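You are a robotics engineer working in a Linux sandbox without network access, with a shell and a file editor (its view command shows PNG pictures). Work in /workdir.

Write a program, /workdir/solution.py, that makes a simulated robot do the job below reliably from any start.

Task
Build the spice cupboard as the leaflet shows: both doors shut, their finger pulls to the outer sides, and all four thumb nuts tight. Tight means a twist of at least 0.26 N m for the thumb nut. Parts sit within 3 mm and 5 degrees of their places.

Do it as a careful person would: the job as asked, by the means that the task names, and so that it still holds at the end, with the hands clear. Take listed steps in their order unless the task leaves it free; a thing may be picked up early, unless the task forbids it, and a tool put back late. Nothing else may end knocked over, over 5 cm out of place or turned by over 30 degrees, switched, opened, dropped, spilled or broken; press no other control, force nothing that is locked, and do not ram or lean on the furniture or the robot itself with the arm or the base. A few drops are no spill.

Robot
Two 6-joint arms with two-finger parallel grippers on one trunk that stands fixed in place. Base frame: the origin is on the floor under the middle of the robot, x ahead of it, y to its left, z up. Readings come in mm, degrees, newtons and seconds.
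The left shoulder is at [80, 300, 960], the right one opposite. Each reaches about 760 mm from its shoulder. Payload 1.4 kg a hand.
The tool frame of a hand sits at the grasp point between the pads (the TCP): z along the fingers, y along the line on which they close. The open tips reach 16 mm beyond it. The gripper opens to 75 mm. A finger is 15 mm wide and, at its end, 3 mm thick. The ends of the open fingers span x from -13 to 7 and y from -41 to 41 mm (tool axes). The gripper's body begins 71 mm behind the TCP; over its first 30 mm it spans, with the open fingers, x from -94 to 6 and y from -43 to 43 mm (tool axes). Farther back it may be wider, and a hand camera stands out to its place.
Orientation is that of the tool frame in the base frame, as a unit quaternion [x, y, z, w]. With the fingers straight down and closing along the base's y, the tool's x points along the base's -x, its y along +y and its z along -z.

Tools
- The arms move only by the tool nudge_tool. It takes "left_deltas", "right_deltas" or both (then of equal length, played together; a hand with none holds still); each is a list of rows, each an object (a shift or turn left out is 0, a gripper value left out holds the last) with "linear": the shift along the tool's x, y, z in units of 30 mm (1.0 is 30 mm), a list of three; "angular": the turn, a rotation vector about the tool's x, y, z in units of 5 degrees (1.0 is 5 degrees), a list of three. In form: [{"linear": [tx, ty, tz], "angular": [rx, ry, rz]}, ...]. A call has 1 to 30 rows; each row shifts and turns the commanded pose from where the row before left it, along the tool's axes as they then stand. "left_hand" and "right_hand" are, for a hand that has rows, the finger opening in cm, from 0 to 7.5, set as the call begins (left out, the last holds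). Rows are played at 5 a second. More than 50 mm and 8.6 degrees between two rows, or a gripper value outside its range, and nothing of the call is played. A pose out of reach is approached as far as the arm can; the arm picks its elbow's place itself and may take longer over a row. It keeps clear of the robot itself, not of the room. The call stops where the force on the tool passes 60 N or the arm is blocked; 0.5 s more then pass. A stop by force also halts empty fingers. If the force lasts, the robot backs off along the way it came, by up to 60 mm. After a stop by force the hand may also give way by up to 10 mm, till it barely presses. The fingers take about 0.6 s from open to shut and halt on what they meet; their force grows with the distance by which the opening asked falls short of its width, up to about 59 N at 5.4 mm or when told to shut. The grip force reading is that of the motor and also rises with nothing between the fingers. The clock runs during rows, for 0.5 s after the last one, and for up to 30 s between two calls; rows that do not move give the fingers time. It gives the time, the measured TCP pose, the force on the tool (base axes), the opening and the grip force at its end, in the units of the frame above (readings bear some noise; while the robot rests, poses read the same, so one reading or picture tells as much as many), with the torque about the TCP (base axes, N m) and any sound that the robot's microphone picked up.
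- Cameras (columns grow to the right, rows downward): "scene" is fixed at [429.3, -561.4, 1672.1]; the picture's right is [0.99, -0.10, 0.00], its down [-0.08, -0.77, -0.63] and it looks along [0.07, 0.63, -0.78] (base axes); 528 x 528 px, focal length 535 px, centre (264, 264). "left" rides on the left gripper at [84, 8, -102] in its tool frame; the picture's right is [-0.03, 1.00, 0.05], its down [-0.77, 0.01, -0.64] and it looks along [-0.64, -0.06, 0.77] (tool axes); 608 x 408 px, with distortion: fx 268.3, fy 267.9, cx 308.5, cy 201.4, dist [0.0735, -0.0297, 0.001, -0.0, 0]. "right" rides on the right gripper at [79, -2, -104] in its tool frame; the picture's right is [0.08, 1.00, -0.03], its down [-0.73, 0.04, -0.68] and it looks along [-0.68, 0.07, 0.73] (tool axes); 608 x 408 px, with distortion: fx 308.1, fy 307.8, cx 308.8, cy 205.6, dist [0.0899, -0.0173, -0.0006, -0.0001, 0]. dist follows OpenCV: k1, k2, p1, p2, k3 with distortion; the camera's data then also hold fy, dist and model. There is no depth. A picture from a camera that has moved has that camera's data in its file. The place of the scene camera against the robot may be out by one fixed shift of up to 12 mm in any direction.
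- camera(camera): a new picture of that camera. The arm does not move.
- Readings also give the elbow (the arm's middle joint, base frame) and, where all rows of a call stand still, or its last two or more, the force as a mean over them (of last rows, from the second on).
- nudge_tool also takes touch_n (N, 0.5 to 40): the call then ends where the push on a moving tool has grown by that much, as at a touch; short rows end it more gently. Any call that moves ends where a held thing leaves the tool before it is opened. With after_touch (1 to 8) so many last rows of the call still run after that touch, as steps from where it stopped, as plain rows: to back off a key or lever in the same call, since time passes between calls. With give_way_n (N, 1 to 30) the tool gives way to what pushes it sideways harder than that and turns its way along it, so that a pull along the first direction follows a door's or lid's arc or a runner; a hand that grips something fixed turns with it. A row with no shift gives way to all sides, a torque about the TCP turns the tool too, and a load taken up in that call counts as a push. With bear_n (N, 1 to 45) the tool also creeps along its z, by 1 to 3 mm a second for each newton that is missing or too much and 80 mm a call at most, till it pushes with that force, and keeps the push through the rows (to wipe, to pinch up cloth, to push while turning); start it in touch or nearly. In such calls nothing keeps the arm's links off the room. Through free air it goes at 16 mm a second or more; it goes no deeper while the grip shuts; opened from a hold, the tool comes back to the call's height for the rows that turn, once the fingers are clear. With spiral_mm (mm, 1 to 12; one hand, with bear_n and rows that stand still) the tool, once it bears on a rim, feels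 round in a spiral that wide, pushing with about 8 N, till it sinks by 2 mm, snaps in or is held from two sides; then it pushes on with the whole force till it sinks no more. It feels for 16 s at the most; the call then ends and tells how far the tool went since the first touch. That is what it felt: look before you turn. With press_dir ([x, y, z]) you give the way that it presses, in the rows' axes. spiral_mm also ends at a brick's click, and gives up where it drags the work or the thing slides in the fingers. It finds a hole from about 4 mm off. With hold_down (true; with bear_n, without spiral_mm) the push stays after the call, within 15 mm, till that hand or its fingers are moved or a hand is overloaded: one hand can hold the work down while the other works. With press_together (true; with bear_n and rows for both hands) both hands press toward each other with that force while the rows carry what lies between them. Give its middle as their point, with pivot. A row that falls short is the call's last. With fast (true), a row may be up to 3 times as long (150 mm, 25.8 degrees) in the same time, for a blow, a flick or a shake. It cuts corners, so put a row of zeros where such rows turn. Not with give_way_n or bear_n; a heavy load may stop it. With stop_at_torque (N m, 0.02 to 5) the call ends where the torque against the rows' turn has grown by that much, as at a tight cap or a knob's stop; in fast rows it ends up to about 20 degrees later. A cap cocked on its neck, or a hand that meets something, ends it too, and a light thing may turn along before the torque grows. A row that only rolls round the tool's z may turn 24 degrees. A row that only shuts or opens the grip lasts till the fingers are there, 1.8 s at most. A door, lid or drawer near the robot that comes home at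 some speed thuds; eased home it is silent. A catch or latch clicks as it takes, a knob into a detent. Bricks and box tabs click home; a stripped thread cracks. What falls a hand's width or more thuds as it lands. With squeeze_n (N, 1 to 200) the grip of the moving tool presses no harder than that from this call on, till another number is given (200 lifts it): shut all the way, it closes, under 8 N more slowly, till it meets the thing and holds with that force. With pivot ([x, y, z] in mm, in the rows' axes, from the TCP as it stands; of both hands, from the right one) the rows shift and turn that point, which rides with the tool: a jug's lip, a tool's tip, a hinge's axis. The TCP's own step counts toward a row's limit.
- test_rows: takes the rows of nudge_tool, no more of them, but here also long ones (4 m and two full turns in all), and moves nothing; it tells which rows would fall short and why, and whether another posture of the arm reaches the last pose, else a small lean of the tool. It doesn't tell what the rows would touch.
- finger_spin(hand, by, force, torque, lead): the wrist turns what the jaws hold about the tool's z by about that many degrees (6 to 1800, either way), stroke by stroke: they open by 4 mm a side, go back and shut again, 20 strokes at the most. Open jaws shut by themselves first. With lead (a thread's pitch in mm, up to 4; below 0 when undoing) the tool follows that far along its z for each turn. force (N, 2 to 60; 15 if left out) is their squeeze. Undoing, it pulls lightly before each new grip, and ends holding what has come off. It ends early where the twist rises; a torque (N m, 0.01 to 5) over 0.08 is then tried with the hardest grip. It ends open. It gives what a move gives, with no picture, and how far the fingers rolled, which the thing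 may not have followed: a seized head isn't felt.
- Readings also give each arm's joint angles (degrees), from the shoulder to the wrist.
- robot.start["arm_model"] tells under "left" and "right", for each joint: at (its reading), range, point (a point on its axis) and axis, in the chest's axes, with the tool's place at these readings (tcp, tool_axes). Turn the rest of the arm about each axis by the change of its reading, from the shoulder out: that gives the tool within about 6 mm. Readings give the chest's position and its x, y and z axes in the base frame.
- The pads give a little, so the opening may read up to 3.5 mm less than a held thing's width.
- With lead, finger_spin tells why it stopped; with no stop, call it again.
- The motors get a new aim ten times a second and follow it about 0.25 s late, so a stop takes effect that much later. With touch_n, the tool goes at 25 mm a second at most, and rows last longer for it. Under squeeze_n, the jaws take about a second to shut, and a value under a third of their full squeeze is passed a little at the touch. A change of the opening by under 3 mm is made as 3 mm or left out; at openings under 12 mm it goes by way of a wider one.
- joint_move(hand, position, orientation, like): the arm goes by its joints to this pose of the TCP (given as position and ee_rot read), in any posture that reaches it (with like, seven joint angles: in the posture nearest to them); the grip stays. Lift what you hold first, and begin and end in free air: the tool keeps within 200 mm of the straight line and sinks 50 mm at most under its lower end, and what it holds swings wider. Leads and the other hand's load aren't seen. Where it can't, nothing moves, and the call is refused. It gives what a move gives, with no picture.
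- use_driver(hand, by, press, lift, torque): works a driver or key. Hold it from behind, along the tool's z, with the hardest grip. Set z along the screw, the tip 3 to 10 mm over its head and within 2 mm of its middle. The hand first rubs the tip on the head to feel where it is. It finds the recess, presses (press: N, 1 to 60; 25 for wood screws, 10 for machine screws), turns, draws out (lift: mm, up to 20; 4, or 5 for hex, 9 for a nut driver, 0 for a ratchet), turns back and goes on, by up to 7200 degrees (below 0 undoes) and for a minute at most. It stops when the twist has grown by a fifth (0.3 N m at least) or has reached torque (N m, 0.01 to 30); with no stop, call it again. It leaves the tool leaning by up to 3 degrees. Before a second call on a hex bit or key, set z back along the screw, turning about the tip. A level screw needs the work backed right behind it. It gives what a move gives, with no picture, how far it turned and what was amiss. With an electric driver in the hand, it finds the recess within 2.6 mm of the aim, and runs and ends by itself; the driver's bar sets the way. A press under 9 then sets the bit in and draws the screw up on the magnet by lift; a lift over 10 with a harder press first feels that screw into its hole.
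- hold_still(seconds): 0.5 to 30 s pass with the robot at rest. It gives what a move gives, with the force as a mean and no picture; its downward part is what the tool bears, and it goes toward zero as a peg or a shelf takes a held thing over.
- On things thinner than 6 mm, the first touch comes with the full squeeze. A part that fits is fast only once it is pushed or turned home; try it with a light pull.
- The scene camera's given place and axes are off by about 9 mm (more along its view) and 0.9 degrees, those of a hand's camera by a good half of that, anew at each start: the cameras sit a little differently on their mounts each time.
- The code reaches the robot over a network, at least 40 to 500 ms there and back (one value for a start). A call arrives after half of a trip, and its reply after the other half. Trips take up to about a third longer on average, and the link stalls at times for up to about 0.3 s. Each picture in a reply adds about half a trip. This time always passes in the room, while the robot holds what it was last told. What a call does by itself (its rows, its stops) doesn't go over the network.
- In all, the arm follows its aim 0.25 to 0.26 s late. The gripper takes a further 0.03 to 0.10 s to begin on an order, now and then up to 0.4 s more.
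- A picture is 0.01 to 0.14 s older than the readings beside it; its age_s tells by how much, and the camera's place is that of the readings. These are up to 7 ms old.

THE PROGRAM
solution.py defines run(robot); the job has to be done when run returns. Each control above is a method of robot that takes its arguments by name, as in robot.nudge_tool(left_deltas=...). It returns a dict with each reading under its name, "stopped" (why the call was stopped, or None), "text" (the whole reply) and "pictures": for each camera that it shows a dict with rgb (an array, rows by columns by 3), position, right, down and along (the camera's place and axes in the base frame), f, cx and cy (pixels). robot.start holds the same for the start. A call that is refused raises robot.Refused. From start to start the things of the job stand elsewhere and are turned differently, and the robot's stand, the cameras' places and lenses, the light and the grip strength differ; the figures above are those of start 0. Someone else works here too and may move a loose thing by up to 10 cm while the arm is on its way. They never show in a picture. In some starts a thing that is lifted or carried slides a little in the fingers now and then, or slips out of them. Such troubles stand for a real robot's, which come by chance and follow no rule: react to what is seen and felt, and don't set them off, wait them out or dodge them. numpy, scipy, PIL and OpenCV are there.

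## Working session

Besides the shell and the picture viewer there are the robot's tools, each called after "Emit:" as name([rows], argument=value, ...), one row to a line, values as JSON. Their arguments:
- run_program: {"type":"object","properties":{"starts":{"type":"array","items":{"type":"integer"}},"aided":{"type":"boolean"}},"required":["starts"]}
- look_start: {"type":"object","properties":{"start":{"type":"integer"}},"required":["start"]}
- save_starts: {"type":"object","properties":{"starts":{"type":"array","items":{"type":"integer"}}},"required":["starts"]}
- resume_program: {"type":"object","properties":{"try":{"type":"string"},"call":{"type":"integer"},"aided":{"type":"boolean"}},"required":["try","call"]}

Start 0 reads:
time_s: 0.0
left_position: [338.2, 304.0, 988.6]
left_ee_rot: [0.002, 1.0, -0.003, -0.001]
left_ft_force: [-0.1, -0.3, -0.4]
left_ft_torque: [-0.03, -0.01, -0.03]
left_opening: 74.9
left_finger_force: 0.1
left_joint angles: [-0.9, 11.1, 0.0, 90.4, 78.6, 89.6, -1.3]
left_elbow: [130.9, 301.1, 1218.9]
right_position: [296.5, -402.4, 957.6]
right_ee_rot: [0.002, 1.0, -0.006, -0.003]
right_ft_force: [-0.3, 0.0, -0.4]
right_ft_torque: [-0.01, 0.01, -0.01]
right_opening: 74.9
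right_finger_force: 0.0
right_joint angles: [-19.6, 6.1, 0.0, 103.3, 70.7, 90.8, -19.5]
right_elbow: [105.0, -316.0, 1221.8]
chest position: [0.1, -0.1, 960.1]
chest axes: [[1.0, -0.0002, 0.0], [0.0002, 1.0, 0.0], [0.0, 0.0, 1.0]]
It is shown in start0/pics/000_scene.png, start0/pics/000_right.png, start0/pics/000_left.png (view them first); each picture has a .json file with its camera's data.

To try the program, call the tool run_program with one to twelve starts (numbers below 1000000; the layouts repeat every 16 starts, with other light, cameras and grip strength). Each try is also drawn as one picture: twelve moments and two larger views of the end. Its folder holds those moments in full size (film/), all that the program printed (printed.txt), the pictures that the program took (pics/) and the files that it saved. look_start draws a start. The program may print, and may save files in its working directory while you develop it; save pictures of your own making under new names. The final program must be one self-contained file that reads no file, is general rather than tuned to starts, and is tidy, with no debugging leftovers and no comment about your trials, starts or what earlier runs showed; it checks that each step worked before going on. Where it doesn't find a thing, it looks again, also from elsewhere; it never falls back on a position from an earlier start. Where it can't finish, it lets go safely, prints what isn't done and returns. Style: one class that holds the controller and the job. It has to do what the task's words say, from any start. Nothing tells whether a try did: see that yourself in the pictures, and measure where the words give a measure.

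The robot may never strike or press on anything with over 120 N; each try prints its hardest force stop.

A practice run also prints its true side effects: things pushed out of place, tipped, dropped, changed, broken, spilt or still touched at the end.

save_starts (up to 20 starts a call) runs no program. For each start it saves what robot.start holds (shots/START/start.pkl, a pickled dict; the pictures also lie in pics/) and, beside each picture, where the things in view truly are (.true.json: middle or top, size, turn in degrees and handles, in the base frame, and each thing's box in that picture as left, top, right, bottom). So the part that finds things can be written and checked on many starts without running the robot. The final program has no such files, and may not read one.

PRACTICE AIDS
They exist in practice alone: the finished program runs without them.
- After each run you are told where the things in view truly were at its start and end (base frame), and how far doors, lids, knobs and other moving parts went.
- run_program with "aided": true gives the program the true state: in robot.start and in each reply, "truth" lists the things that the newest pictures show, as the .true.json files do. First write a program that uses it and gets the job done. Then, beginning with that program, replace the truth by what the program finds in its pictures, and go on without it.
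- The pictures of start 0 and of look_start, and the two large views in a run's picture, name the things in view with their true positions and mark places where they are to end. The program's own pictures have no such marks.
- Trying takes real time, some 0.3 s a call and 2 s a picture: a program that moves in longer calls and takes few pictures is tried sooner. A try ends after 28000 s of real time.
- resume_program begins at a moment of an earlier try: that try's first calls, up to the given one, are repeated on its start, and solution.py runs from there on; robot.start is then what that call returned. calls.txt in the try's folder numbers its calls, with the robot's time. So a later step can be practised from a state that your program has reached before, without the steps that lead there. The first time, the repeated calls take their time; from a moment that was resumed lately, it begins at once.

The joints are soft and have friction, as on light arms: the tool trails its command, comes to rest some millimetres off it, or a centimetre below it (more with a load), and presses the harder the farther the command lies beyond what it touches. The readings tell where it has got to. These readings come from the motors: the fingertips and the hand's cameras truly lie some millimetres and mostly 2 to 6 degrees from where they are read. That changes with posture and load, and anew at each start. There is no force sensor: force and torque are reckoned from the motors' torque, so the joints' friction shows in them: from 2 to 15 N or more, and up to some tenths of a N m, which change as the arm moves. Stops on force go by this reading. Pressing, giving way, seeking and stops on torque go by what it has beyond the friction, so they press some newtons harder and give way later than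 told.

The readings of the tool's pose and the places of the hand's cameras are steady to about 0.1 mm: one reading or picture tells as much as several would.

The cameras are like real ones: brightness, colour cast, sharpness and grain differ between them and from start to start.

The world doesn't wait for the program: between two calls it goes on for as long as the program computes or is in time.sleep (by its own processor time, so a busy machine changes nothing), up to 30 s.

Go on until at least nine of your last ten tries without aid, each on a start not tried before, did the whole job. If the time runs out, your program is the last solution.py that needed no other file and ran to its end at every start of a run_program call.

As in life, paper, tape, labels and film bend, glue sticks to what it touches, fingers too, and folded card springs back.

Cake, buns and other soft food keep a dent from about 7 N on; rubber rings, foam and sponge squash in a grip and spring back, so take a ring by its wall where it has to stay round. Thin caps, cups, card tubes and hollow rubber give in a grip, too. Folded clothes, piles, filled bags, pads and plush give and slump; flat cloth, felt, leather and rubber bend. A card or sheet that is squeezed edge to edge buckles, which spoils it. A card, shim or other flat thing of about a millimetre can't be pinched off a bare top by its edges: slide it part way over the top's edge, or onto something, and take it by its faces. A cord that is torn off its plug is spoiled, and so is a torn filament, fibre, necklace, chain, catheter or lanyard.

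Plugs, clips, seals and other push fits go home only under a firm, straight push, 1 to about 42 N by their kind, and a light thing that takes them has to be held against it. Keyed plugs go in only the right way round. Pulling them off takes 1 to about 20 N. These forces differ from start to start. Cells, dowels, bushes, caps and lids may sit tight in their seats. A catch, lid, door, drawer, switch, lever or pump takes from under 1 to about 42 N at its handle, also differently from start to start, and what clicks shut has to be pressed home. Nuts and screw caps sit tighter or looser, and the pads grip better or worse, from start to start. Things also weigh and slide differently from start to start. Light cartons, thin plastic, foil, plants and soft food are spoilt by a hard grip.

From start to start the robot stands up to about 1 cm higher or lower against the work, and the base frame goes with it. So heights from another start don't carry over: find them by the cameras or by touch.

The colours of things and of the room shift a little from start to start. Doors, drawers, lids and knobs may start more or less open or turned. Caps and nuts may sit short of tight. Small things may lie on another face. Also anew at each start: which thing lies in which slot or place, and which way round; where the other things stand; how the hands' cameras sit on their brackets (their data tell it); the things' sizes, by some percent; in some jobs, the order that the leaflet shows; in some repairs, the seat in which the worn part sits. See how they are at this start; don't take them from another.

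```bash
cd /workdir; ls -laR . | head -60; cat start0/pics/*.json; nproc; free -g; python3 -c "import sys, numpy, scipy, cv2, PIL; print(sys.version, numpy.__version__, scipy.__version__, cv2.__version__, PIL.__version__)"
```

```text
.:
total 16
drwxr-xr-x  4 agent agent 4096 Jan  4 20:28 .
drwxr-xr-x 22 root  root  4096 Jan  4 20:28 ..
drwxr-xr-x  2 agent agent 4096 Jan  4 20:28 pics
drwxr-xr-x  3 agent agent 4096 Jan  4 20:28 start0

./pics:
total 8
drwxr-xr-x 2 agent agent 4096 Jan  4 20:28 .
drwxr-xr-x 4 agent agent 4096 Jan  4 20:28 ..

./start0:
total 12
drwxr-xr-x 3 agent agent 4096 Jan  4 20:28 .
drwxr-xr-x 4 agent agent 4096 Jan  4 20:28 ..
drwxr-xr-x 2 agent agent 4096 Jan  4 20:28 pics

./start0/pics:
total 1236
drwxr-xr-x 2 agent agent   4096 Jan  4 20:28 .
drwxr-xr-x 3 agent agent   4096 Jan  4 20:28 ..
-rw-r--r-- 1 agent agent    272 Jan  1  1970 000_left.json
-rw-r--r-- 1 agent agent 383327 Jan  1  1970 000_left.png
-rw-r--r-- 1 agent agent    277 Jan  1  1970 000_right.json
-rw-r--r-- 1 agent agent 372421 Jan  1  1970 000_right.png
-rw-r--r-- 1 agent agent    196 Jan  1  1970 000_scene.json
-rw-r--r-- 1 agent agent 486092 Jan  1  1970 000_scene.png
{"position": [254.7, 312.5, 1090.0], "right": [0.0368, 0.9977, -0.0574], "down": [0.7707, 0.0082, 0.6372], "along": [0.6362, -0.0677, -0.7686], "f": 268.3, "cx": 308.5, "cy": 201.4, "fy": 267.9, "dist": [0.0735, -0.0297, 0.001, -0.0, 0], "model": "radial", "age_s": 0.096}{"position": [217.5, -404.0, 1062.9], "right": [-0.0724, 0.9973, 0.0123], "down": [0.7395, 0.0454, 0.6716], "along": [0.6692, 0.0577, -0.7408], "f": 308.1, "cx": 308.8, "cy": 205.6, "fy": 307.8, "dist": [0.0899, -0.0173, -0.0006, -0.0001, 0], "model": "radial", "age_s": 0.107}{"position": [429.3, -561.4, 1672.1], "right": [0.9945, -0.1047, 0.0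], "down": [-0.0813, -0.7721, -0.6303], "along": [0.066, 0.6269, -0.7763], "f": 534.6, "cx": 264.0, "cy": 264.0, "age_s": 0.101}2
               total        used        free      shared  buff/cache   available
Mem:               3           0           3           0           0           3
Swap:              0           0           0
3.13.15 (main, Aug  5 2026, 12:25:43) [GCC 15.3.0] 2.3.5 1.16.1 4.12.0 12.3.0
```

View /workdir/start0/pics/000_scene.png

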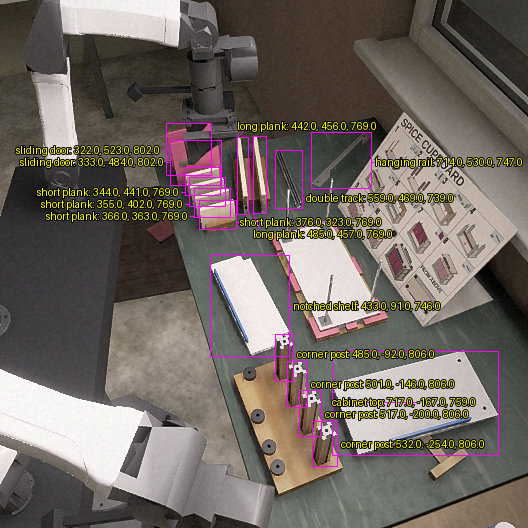

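View /workdir/start0/pics/000_right.png

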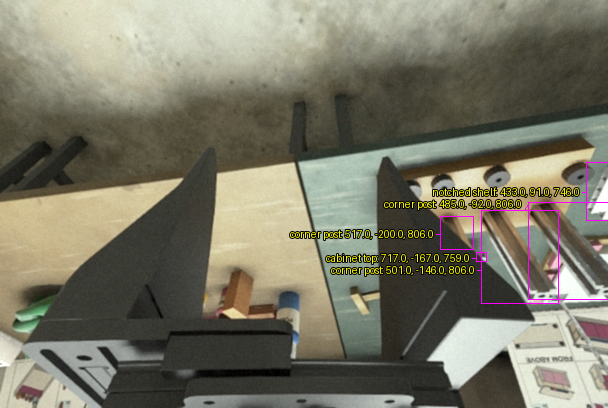

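View /workdir/start0/pics/000_left.png

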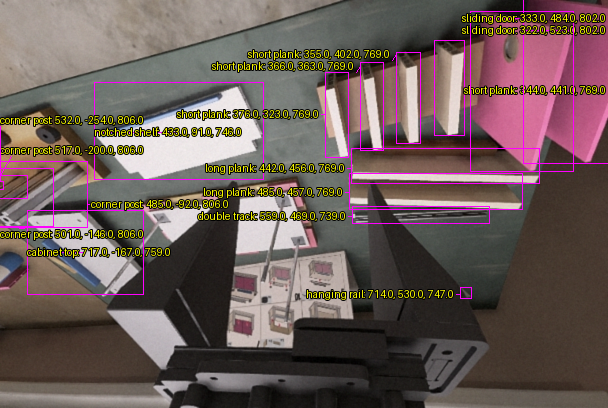

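Emit:
save_starts(starts=[0,1,2,3,4,5,6,7,8,9,10,11,12,13,14,15])

```text
shots/0: start.pkl, pics/000_scene.true.json, pics/000_right.true.json, pics/000_left.true.json
shots/1: start.pkl, pics/000_scene.true.json, pics/000_right.true.json, pics/000_left.true.json
shots/2: start.pkl, pics/000_scene.true.json, pics/000_right.true.json, pics/000_left.true.json
shots/3: start.pkl, pics/000_scene.true.json, pics/000_right.true.json, pics/000_left.true.json
shots/4: start.pkl, pics/000_scene.true.json, pics/000_right.true.json, pics/000_left.true.json
shots/5: start.pkl, pics/000_scene.true.json, pics/000_right.true.json, pics/000_left.true.json
shots/6: start.pkl, pics/000_scene.true.json, pics/000_right.true.json, pics/000_left.true.json
shots/7: start.pkl, pics/000_scene.true.json, pics/000_right.true.json, pics/000_left.true.json
shots/8: start.pkl, pics/000_scene.true.json, pics/000_right.true.json, pics/000_left.true.json
shots/9: start.pkl, pics/000_scene.true.json, pics/000_right.true.json, pics/000_left.true.json
shots/10: start.pkl, pics/000_scene.true.json, pics/000_right.true.json, pics/000_left.true.json
shots/11: start.pkl, pics/000_scene.true.json, pics/000_right.true.json, pics/000_left.true.json
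shots/12: start.pkl, pics/000_scene.true.json, pics/000_right.true.json, pics/000_left.true.json
shots/13: start.pkl, pics/000_scene.true.json, pics/000_right.true.json, pics/000_left.true.json
shots/14: start.pkl, pics/000_scene.true.json, pics/000_right.true.json, pics/000_left.true.json
shots/15: start.pkl, pics/000_scene.true.json, pics/000_right.true.json, pics/000_left.true.json
```

```bash
cd /workdir; ls -laR . | head -60
```

```text
.:
total 20
drwxr-xr-x  5 agent agent 4096 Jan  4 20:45 .
drwxr-xr-x 22 root  root  4096 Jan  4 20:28 ..
drwxr-xr-x  2 agent agent 4096 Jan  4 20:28 pics
drwxr-xr-x 18 agent agent 4096 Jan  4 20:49 shots
drwxr-xr-x  3 agent agent 4096 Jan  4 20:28 start0

./pics:
total 8
drwxr-xr-x 2 agent agent 4096 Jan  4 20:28 .
drwxr-xr-x 5 agent agent 4096 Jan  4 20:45 ..

./shots:
total 72
drwxr-xr-x 18 agent agent 4096 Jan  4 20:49 .
drwxr-xr-x  5 agent agent 4096 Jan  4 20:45 ..
drwxr-xr-x  3 agent agent 4096 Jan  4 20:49 0
drwxr-xr-x  3 agent agent 4096 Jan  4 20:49 1
drwxr-xr-x  3 agent agent 4096 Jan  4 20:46 10
drwxr-xr-x  3 agent agent 4096 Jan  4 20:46 11
drwxr-xr-x  3 agent agent 4096 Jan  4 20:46 12
drwxr-xr-x  3 agent agent 4096 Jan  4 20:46 13
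drwxr-xr-x  3 agent agent 4096 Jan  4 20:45 14
drwxr-xr-x  3 agent agent 4096 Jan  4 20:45 15
drwxr-xr-x  3 agent agent 4096 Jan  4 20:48 2
drwxr-xr-x  3 agent agent 4096 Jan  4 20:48 3
drwxr-xr-x  3 agent agent 4096 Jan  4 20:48 4
drwxr-xr-x  3 agent agent 4096 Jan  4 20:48 5
drwxr-xr-x  3 agent agent 4096 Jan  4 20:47 6
drwxr-xr-x  3 agent agent 4096 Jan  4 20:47 7
drwxr-xr-x  3 agent agent 4096 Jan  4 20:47 8
drwxr-xr-x  3 agent agent 4096 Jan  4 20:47 9

./shots/0:
total 2288
drwxr-xr-x  3 agent agent    4096 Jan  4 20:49 .
drwxr-xr-x 18 agent agent    4096 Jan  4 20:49 ..
drwxr-xr-x  2 agent agent    4096 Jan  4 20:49 pics
-rw-r--r--  1 agent agent 2329616 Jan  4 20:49 start.pkl

./shots/0/pics:
total 1252
drwxr-xr-x 2 agent agent   4096 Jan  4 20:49 .
drwxr-xr-x 3 agent agent   4096 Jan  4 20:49 ..
-rw-r--r-- 1 agent agent    272 Jan  1  1970 000_left.json
-rw-r--r-- 1 agent agent 374032 Jan  1  1970 000_left.png
-rw-r--r-- 1 agent agent   2749 Jan  1  1970 000_left.true.json
-rw-r--r-- 1 agent agent    277 Jan  1  1970 000_right.json
-rw-r--r-- 1 agent agent 386023 Jan  1  1970 000_right.png
-rw-r--r-- 1 agent agent   2448 Jan  1  1970 000_right.true.json
-rw-r--r-- 1 agent agent    196 Jan  1  1970 000_scene.json
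-rw-r--r-- 1 agent agent 483139 Jan  1  1970 000_scene.png
-rw-r--r-- 1 agent agent   2767 Jan  1  1970 000_scene.true.json

./shots/1:
total 2288
drwxr-xr-x  3 agent agent    4096 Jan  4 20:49 .
drwxr-xr-x 18 agent agent    4096 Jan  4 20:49 ..
drwxr-xr-x  2 agent agent    4096 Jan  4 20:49 pics
```

```bash
cd /workdir; cat shots/0/pics/000_scene.true.json; echo; echo; cat shots/0/pics/000_right.true.json; echo; python3 -c "
import pickle
d=pickle.load(open('shots/0/start.pkl','rb'))
for k,v in d.items():
    if k=='pictures':
        for c,p in v.items(): print(c,{a:(b if a!='rgb' else b.shape) for a,b in p.items()})
    else: print(k,':',v)
"
```

```text
{"time_s": 0.0, "things": [{"name": "double track", "centre": [559.0, 469.0, 739.0], "size": [218.0, 16.0, 12.0], "yaw": -82.0, "tilt": 0, "foot_top_z": [733.0, 745.0], "box": [275, 150, 302, 208]}, {"name": "short plank", "centre": [344.0, 441.0, 769.0], "size": [83.0, 10.0, 60.0], "yaw": -165.0, "tilt": 0, "foot_top_z": [739.0, 799.0], "box": [185, 167, 220, 195]}, {"name": "short plank", "centre": [355.0, 402.0, 769.0], "size": [83.0, 10.0, 60.0], "yaw": -165.0, "tilt": 0, "foot_top_z": [739.0, 799.0], "box": [189, 177, 225, 206]}, {"name": "short plank", "centre": [366.0, 363.0, 769.0], "size": [83.0, 10.0, 60.0], "yaw": -165.0, "tilt": 0, "foot_top_z": [739.0, 799.0], "box": [194, 188, 230, 217]}, {"name": "notched shelf", "centre": [433.0, 91.0, 746.0], "size": [243.0, 90.0, 25.0], "yaw": -72.0, "tilt": 0, "foot_top_z": [733.0, 758.0], "box": [210, 255, 289, 356]}, {"name": "short plank", "centre": [376.0, 323.0, 769.0], "size": [83.0, 10.0, 60.0], "yaw": -165.0, "tilt": 0, "foot_top_z": [739.0, 799.0], "box": [199, 200, 236, 229]}, {"name": "long plank", "centre": [442.0, 456.0, 769.0], "size": [218.0, 10.0,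 60.0], "yaw": 91.0, "tilt": 0, "foot_top_z": [739.0, 799.0], "box": [237, 137, 248, 214]}, {"name": "long plank", "centre": [485.0, 457.0, 769.0], "size": [218.0, 10.0, 60.0], "yaw": 91.0, "tilt": 0, "foot_top_z": [739.0, 799.0], "box": [253, 136, 266, 213]}, {"name": "cabinet top", "centre": [717.0, -167.0, 759.0], "size": [268.0, 132.0, 32.0], "yaw": 10.0, "tilt": 3, "foot_top_z": [738.0, 781.0], "box": [332, 351, 498, 455]}, {"name": "sliding door", "centre": [322.0, 523.0, 802.0], "size": [114.0, 4.0, 126.0], "yaw": 15.0, "tilt": 3, "foot_top_z": [739.0, 865.0], "box": [166, 123, 211, 175]}, {"name": "sliding door", "centre": [333.0, 484.0, 802.0], "size": [114.0, 4.0, 126.0], "yaw": 15.0, "tilt": 3, "foot_top_z": [739.0, 865.0], "box": [170, 140, 221, 185]}, {"name": "corner post", "centre": [485.0, -92.0, 806.0], "size": [23.0, 23.0, 134.0], "yaw": 106.0, "tilt": 0, "foot_top_z": [739.0, 872.0], "box": [275, 334, 293, 381]}, {"name": "hanging rail", "centre": [714.0, 530.0, 747.0], "size": [260.0, 26.0, 27.0], "yaw": -132.0, "tilt": 0, "foot_top_z": [733.0, 760.0], "box": [311, 132, 371, 188]}, {"name": "corner post", "centre": [501.0, -146.0, 806.0], "size": [23.0, 23.0, 134.0], "yaw": 107.0, "tilt": 0, "foot_top_z": [739.0, 872.0], "box": [287, 361, 307, 407]}, {"name": "corner post", "centre": [517.0, -200.0, 806.0], "size": [23.0, 23.0, 134.0], "yaw": 106.0, "tilt": 0, "foot_top_z": [739.0, 872.0], "box": [299, 390, 321, 436]}, {"name": "corner post", "centre": [532.0, -254.0, 806.0], "size": [23.0, 23.0, 134.0], "yaw": 106.0, "tilt": 0, "foot_top_z": [739.0, 872.0], "box": [312, 421, 337, 466]}]}

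{"time_s": 0.0, "things": [{"name": "double track", "centre": [559.0, 469.0, 739.0], "size": [218.0, 16.0, 12.0], "yaw": -82.0, "tilt": 0, "foot_top_z": [733.0, 745.0]}, {"name": "short plank", "centre": [344.0, 441.0, 769.0], "size": [83.0, 10.0, 60.0], "yaw": -165.0, "tilt": 0, "foot_top_z": [739.0, 799.0]}, {"name": "short plank", "centre": [355.0, 402.0, 769.0], "size": [83.0, 10.0, 60.0], "yaw": -165.0, "tilt": 0, "foot_top_z": [739.0, 799.0]}, {"name": "short plank", "centre": [366.0, 363.0, 769.0], "size": [83.0, 10.0, 60.0], "yaw": -165.0, "tilt": 0, "foot_top_z": [739.0, 799.0]}, {"name": "notched shelf", "centre": [433.0, 91.0, 746.0], "size": [243.0, 90.0, 25.0], "yaw": -72.0, "tilt": 0, "foot_top_z": [733.0, 758.0], "box": [586, 162, 625, 220]}, {"name": "short plank", "centre": [376.0, 323.0, 769.0], "size": [83.0, 10.0, 60.0], "yaw": -165.0, "tilt": 0, "foot_top_z": [739.0, 799.0]}, {"name": "long plank", "centre": [442.0, 456.0, 769.0], "size": [218.0, 10.0, 60.0], "yaw": 91.0, "tilt": 0, "foot_top_z": [739.0, 799.0]}, {"name": "long plank", "centre": [485.0, 457.0, 769.0], "size": [218.0, 10.0, 60.0], "yaw": 91.0, "tilt": 0, "foot_top_z": [739.0, 799.0]}, {"name": "cabinet top", "centre": [717.0, -167.0, 759.0], "size": [268.0, 132.0, 32.0], "yaw": 10.0, "tilt": 3, "foot_top_z": [738.0, 781.0], "box": [476, 252, 486, 261]}, {"name": "sliding door", "centre": [322.0, 523.0, 802.0], "size": [114.0, 4.0, 126.0], "yaw": 15.0, "tilt": 3, "foot_top_z": [739.0, 865.0]}, {"name": "sliding door", "centre": [333.0, 484.0, 802.0], "size": [114.0, 4.0, 126.0], "yaw": 15.0, "tilt": 3, "foot_top_z": [739.0, 865.0]}, {"name": "corner post", "centre": [485.0, -92.0, 806.0], "size": [23.0, 23.0, 134.0], "yaw": 106.0, "tilt": 0, "foot_top_z": [739.0, 872.0], "box": [528, 202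, 626, 299]}, {"name": "hanging rail", "centre": [714.0, 530.0, 747.0], "size": [260.0, 26.0, 27.0], "yaw": -132.0, "tilt": 0, "foot_top_z": [733.0, 760.0]}, {"name": "corner post", "centre": [501.0, -146.0, 806.0], "size": [23.0, 23.0, 134.0], "yaw": 107.0, "tilt": 0, "foot_top_z": [739.0, 872.0], "box": [481, 210, 558, 303]}, {"name": "corner post", "centre": [517.0, -200.0, 806.0], "size": [23.0, 23.0, 134.0], "yaw": 106.0, "tilt": 0, "foot_top_z": [739.0, 872.0], "box": [440, 216, 473, 249]}, {"name": "corner post", "centre": [532.0, -254.0, 806.0], "size": [23.0, 23.0, 134.0], "yaw": 106.0, "tilt": 0, "foot_top_z": [739.0, 872.0]}]}
stopped : None
text : time_s: 0.0
left_position: [338.2, 304.0, 988.6]
left_ee_rot: [0.002, 1.0, -0.003, -0.001]
left_ft_force: [-0.1, -0.3, -0.4]
left_ft_torque: [-0.03, -0.01, -0.03]
left_opening: 74.9
left_finger_force: 0.1
left_joint angles: [-0.9, 11.1, 0.0, 90.4, 78.6, 89.6, -1.3]
left_elbow: [130.9, 301.1, 1218.9]
right_position: [296.5, -402.4, 957.6]
right_ee_rot: [0.002, 1.0, -0.006, -0.003]
right_ft_force: [-0.3, 0.0, -0.4]
right_ft_torque: [-0.01, 0.01, -0.01]
right_opening: 74.9
right_finger_force: 0.0
right_joint angles: [-19.6, 6.1, 0.0, 103.3, 70.7, 90.8, -19.5]
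right_elbow: [105.0, -316.0, 1221.8]
chest position: [0.1, -0.1, 960.1]
chest axes: [[1.0, -0.0002, 0.0], [0.0002, 1.0, 0.0], [0.0, 0.0, 1.0]]
time_s : 0.0
left_position : [338.2, 304.0, 988.6]
left_ee_rot : [0.002, 1.0, -0.003, -0.001]
left_ft_force : [-0.1, -0.3, -0.4]
left_ft_torque : [-0.03, -0.01, -0.03]
left_opening : 74.9
left_finger_force : 0.1
left_joint angles : [-0.9, 11.1, 0.0, 90.4, 78.6, 89.6, -1.3]
left_elbow : [130.9, 301.1, 1218.9]
right_position : [296.5, -402.4, 957.6]
right_ee_rot : [0.002, 1.0, -0.006, -0.003]
right_ft_force : [-0.3, 0.0, -0.4]
right_ft_torque : [-0.01, 0.01, -0.01]
right_opening : 74.9
right_finger_force : 0.0
right_joint angles : [-19.6, 6.1, 0.0, 103.3, 70.7, 90.8, -19.5]
right_elbow : [105.0, -316.0, 1221.8]
chest position : [0.1, -0.1, 960.1]
chest axes : [[1.0, -0.0002, 0.0], [0.0002, 1.0, 0.0], [0.0, 0.0, 1.0]]
scene {'position': array([ 429.3, -561.4, 1672.1]), 'right': array([ 0.9945, -0.1047,  0.    ]), 'down': array([-0.0813, -0.7721, -0.6303]), 'along': array([ 0.066 ,  0.6269, -0.7763]), 'f': 534.6, 'cx': 264.0, 'cy': 264.0, 'age_s': 0.101, 'rgb': (528, 528, 3)}
right {'position': array([ 217.5, -404. , 1062.9]), 'right': array([-0.0724,  0.9973,  0.0123]), 'down': array([0.7395, 0.0454, 0.6716]), 'along': array([ 0.6692,  0.0577, -0.7408]), 'f': 308.1, 'cx': 308.8, 'cy': 205.6, 'fy': 307.8, 'dist': array([ 0.0899, -0.0173, -0.0006, -0.0001,  0.    ]), 'model': 'radial', 'age_s': 0.107, 'rgb': (408, 608, 3)}
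left {'position': array([ 254.7,  312.5, 1090. ]), 'right': array([ 0.0368,  0.9977, -0.0574]), 'down': array([0.7707, 0.0082, 0.6372]), 'along': array([ 0.6362, -0.0677, -0.7686]), 'f': 268.3, 'cx': 308.5, 'cy': 201.4, 'fy': 267.9, 'dist': array([ 0.0735, -0.0297,  0.001 , -0.    ,  0.    ]), 'model': 'radial', 'age_s': 0.096, 'rgb': (408, 608, 3)}
arm_model : {'left': {'at': [-0.94, 11.1, 0.0, 90.43, 78.62, 89.57, -1.25], 'range': [[-148.0, 173.0], [-88.0, 118.0], [0.0, 0.0], [2.0, 175.0], [-88.0, 88.0], [2.0, 178.0], [-118.0, 118.0]], 'point': [[60.0, 300.0, -40.9], [80.0, 300.3, 0.0], [80.0, 300.3, 0.0], [130.8, 301.1, 259.1], [382.8, 305.3, 268.9], [422.2, 305.9, 194.8], [382.6, 305.0, 159.6]], 'axis': [[0.0, 0.0, -1.0], [-0.0164, 0.9999, 0.0], [0.0, 0.0, 0.0], [-0.0164, 0.9999, 0.0], [-0.0164, 0.9999, 0.0], [0.9999, 0.0164, -0.0026], [0.0024, 0.0075, 1.0]], 'slides': [False, False, False, False, False, False, False], 'tcp': [338.3, 304.3, 28.7], 'tool_axes': [[-1.0, 0.0055, 0.0024], [0.0055, 1.0, -0.0075], [-0.0024, -0.0075, -1.0]]}, 'right': {'at': [-19.63, 6.11, 0.0, 103.32, 70.66, 90.82, -19.49], 'range': [[-148.0, 173.0], [-88.0, 118.0], [0.0, 0.0], [2.0, 175.0], [-88.0, 88.0], [2.0, 178.0], [-118.0, 118.0]], 'point': [[60.0, -300.0, -40.9], [78.8, -306.7, 0.0], [78.8, -306.7, 0.0], [105.3, -316.1, 262.5], [341.7, -400.4, 237.6], [378.8, -413.7, 163.5], [341.4, -400.9, 128.3]], 'axis': [[0.0, 0.0, 1.0], [0.3359, 0.9419, 0.0], [0.0, 0.0, 0.0], [0.3359, 0.9419, 0.0], [0.3359, 0.9419, 0.0], [-0.9419, 0.3359, 0.0017], [-0.0064, -0.0128, -0.9999]], 'slides': [False, False, False, False, False, False, False], 'tcp': [296.6, -402.5, -2.4], 'tool_axes': [[-1.0, 0.0025, 0.0063], [0.0024, 0.9999, -0.0129], [-0.0064, -0.0128, -0.9999]]}}
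```

```bash
cd /workdir; mkdir -p v; python3 -c "
from PIL import Image
im=Image.open('shots/0/pics/000_scene.png'); print(im.size)
im.crop((140,90,528,510)).resize((388*3,420*3),Image.LANCZOS).save('v/a.png')
im.crop((340,100,528,340)).resize((188*6,240*6),Image.LANCZOS).save('v/b.png')
for k in range(4):
    W=Image.new('RGB',(528*2,528*2))
    for i in range(4):
        W.paste(Image.open(f'shots/{k*4+i}/pics/000_scene.png'),((i%2)*528,(i//2)*528))
    W.resize((1584,1584),Image.LANCZOS).save(f'v/m{k}.png')
"
```

```text
(528, 528)
```

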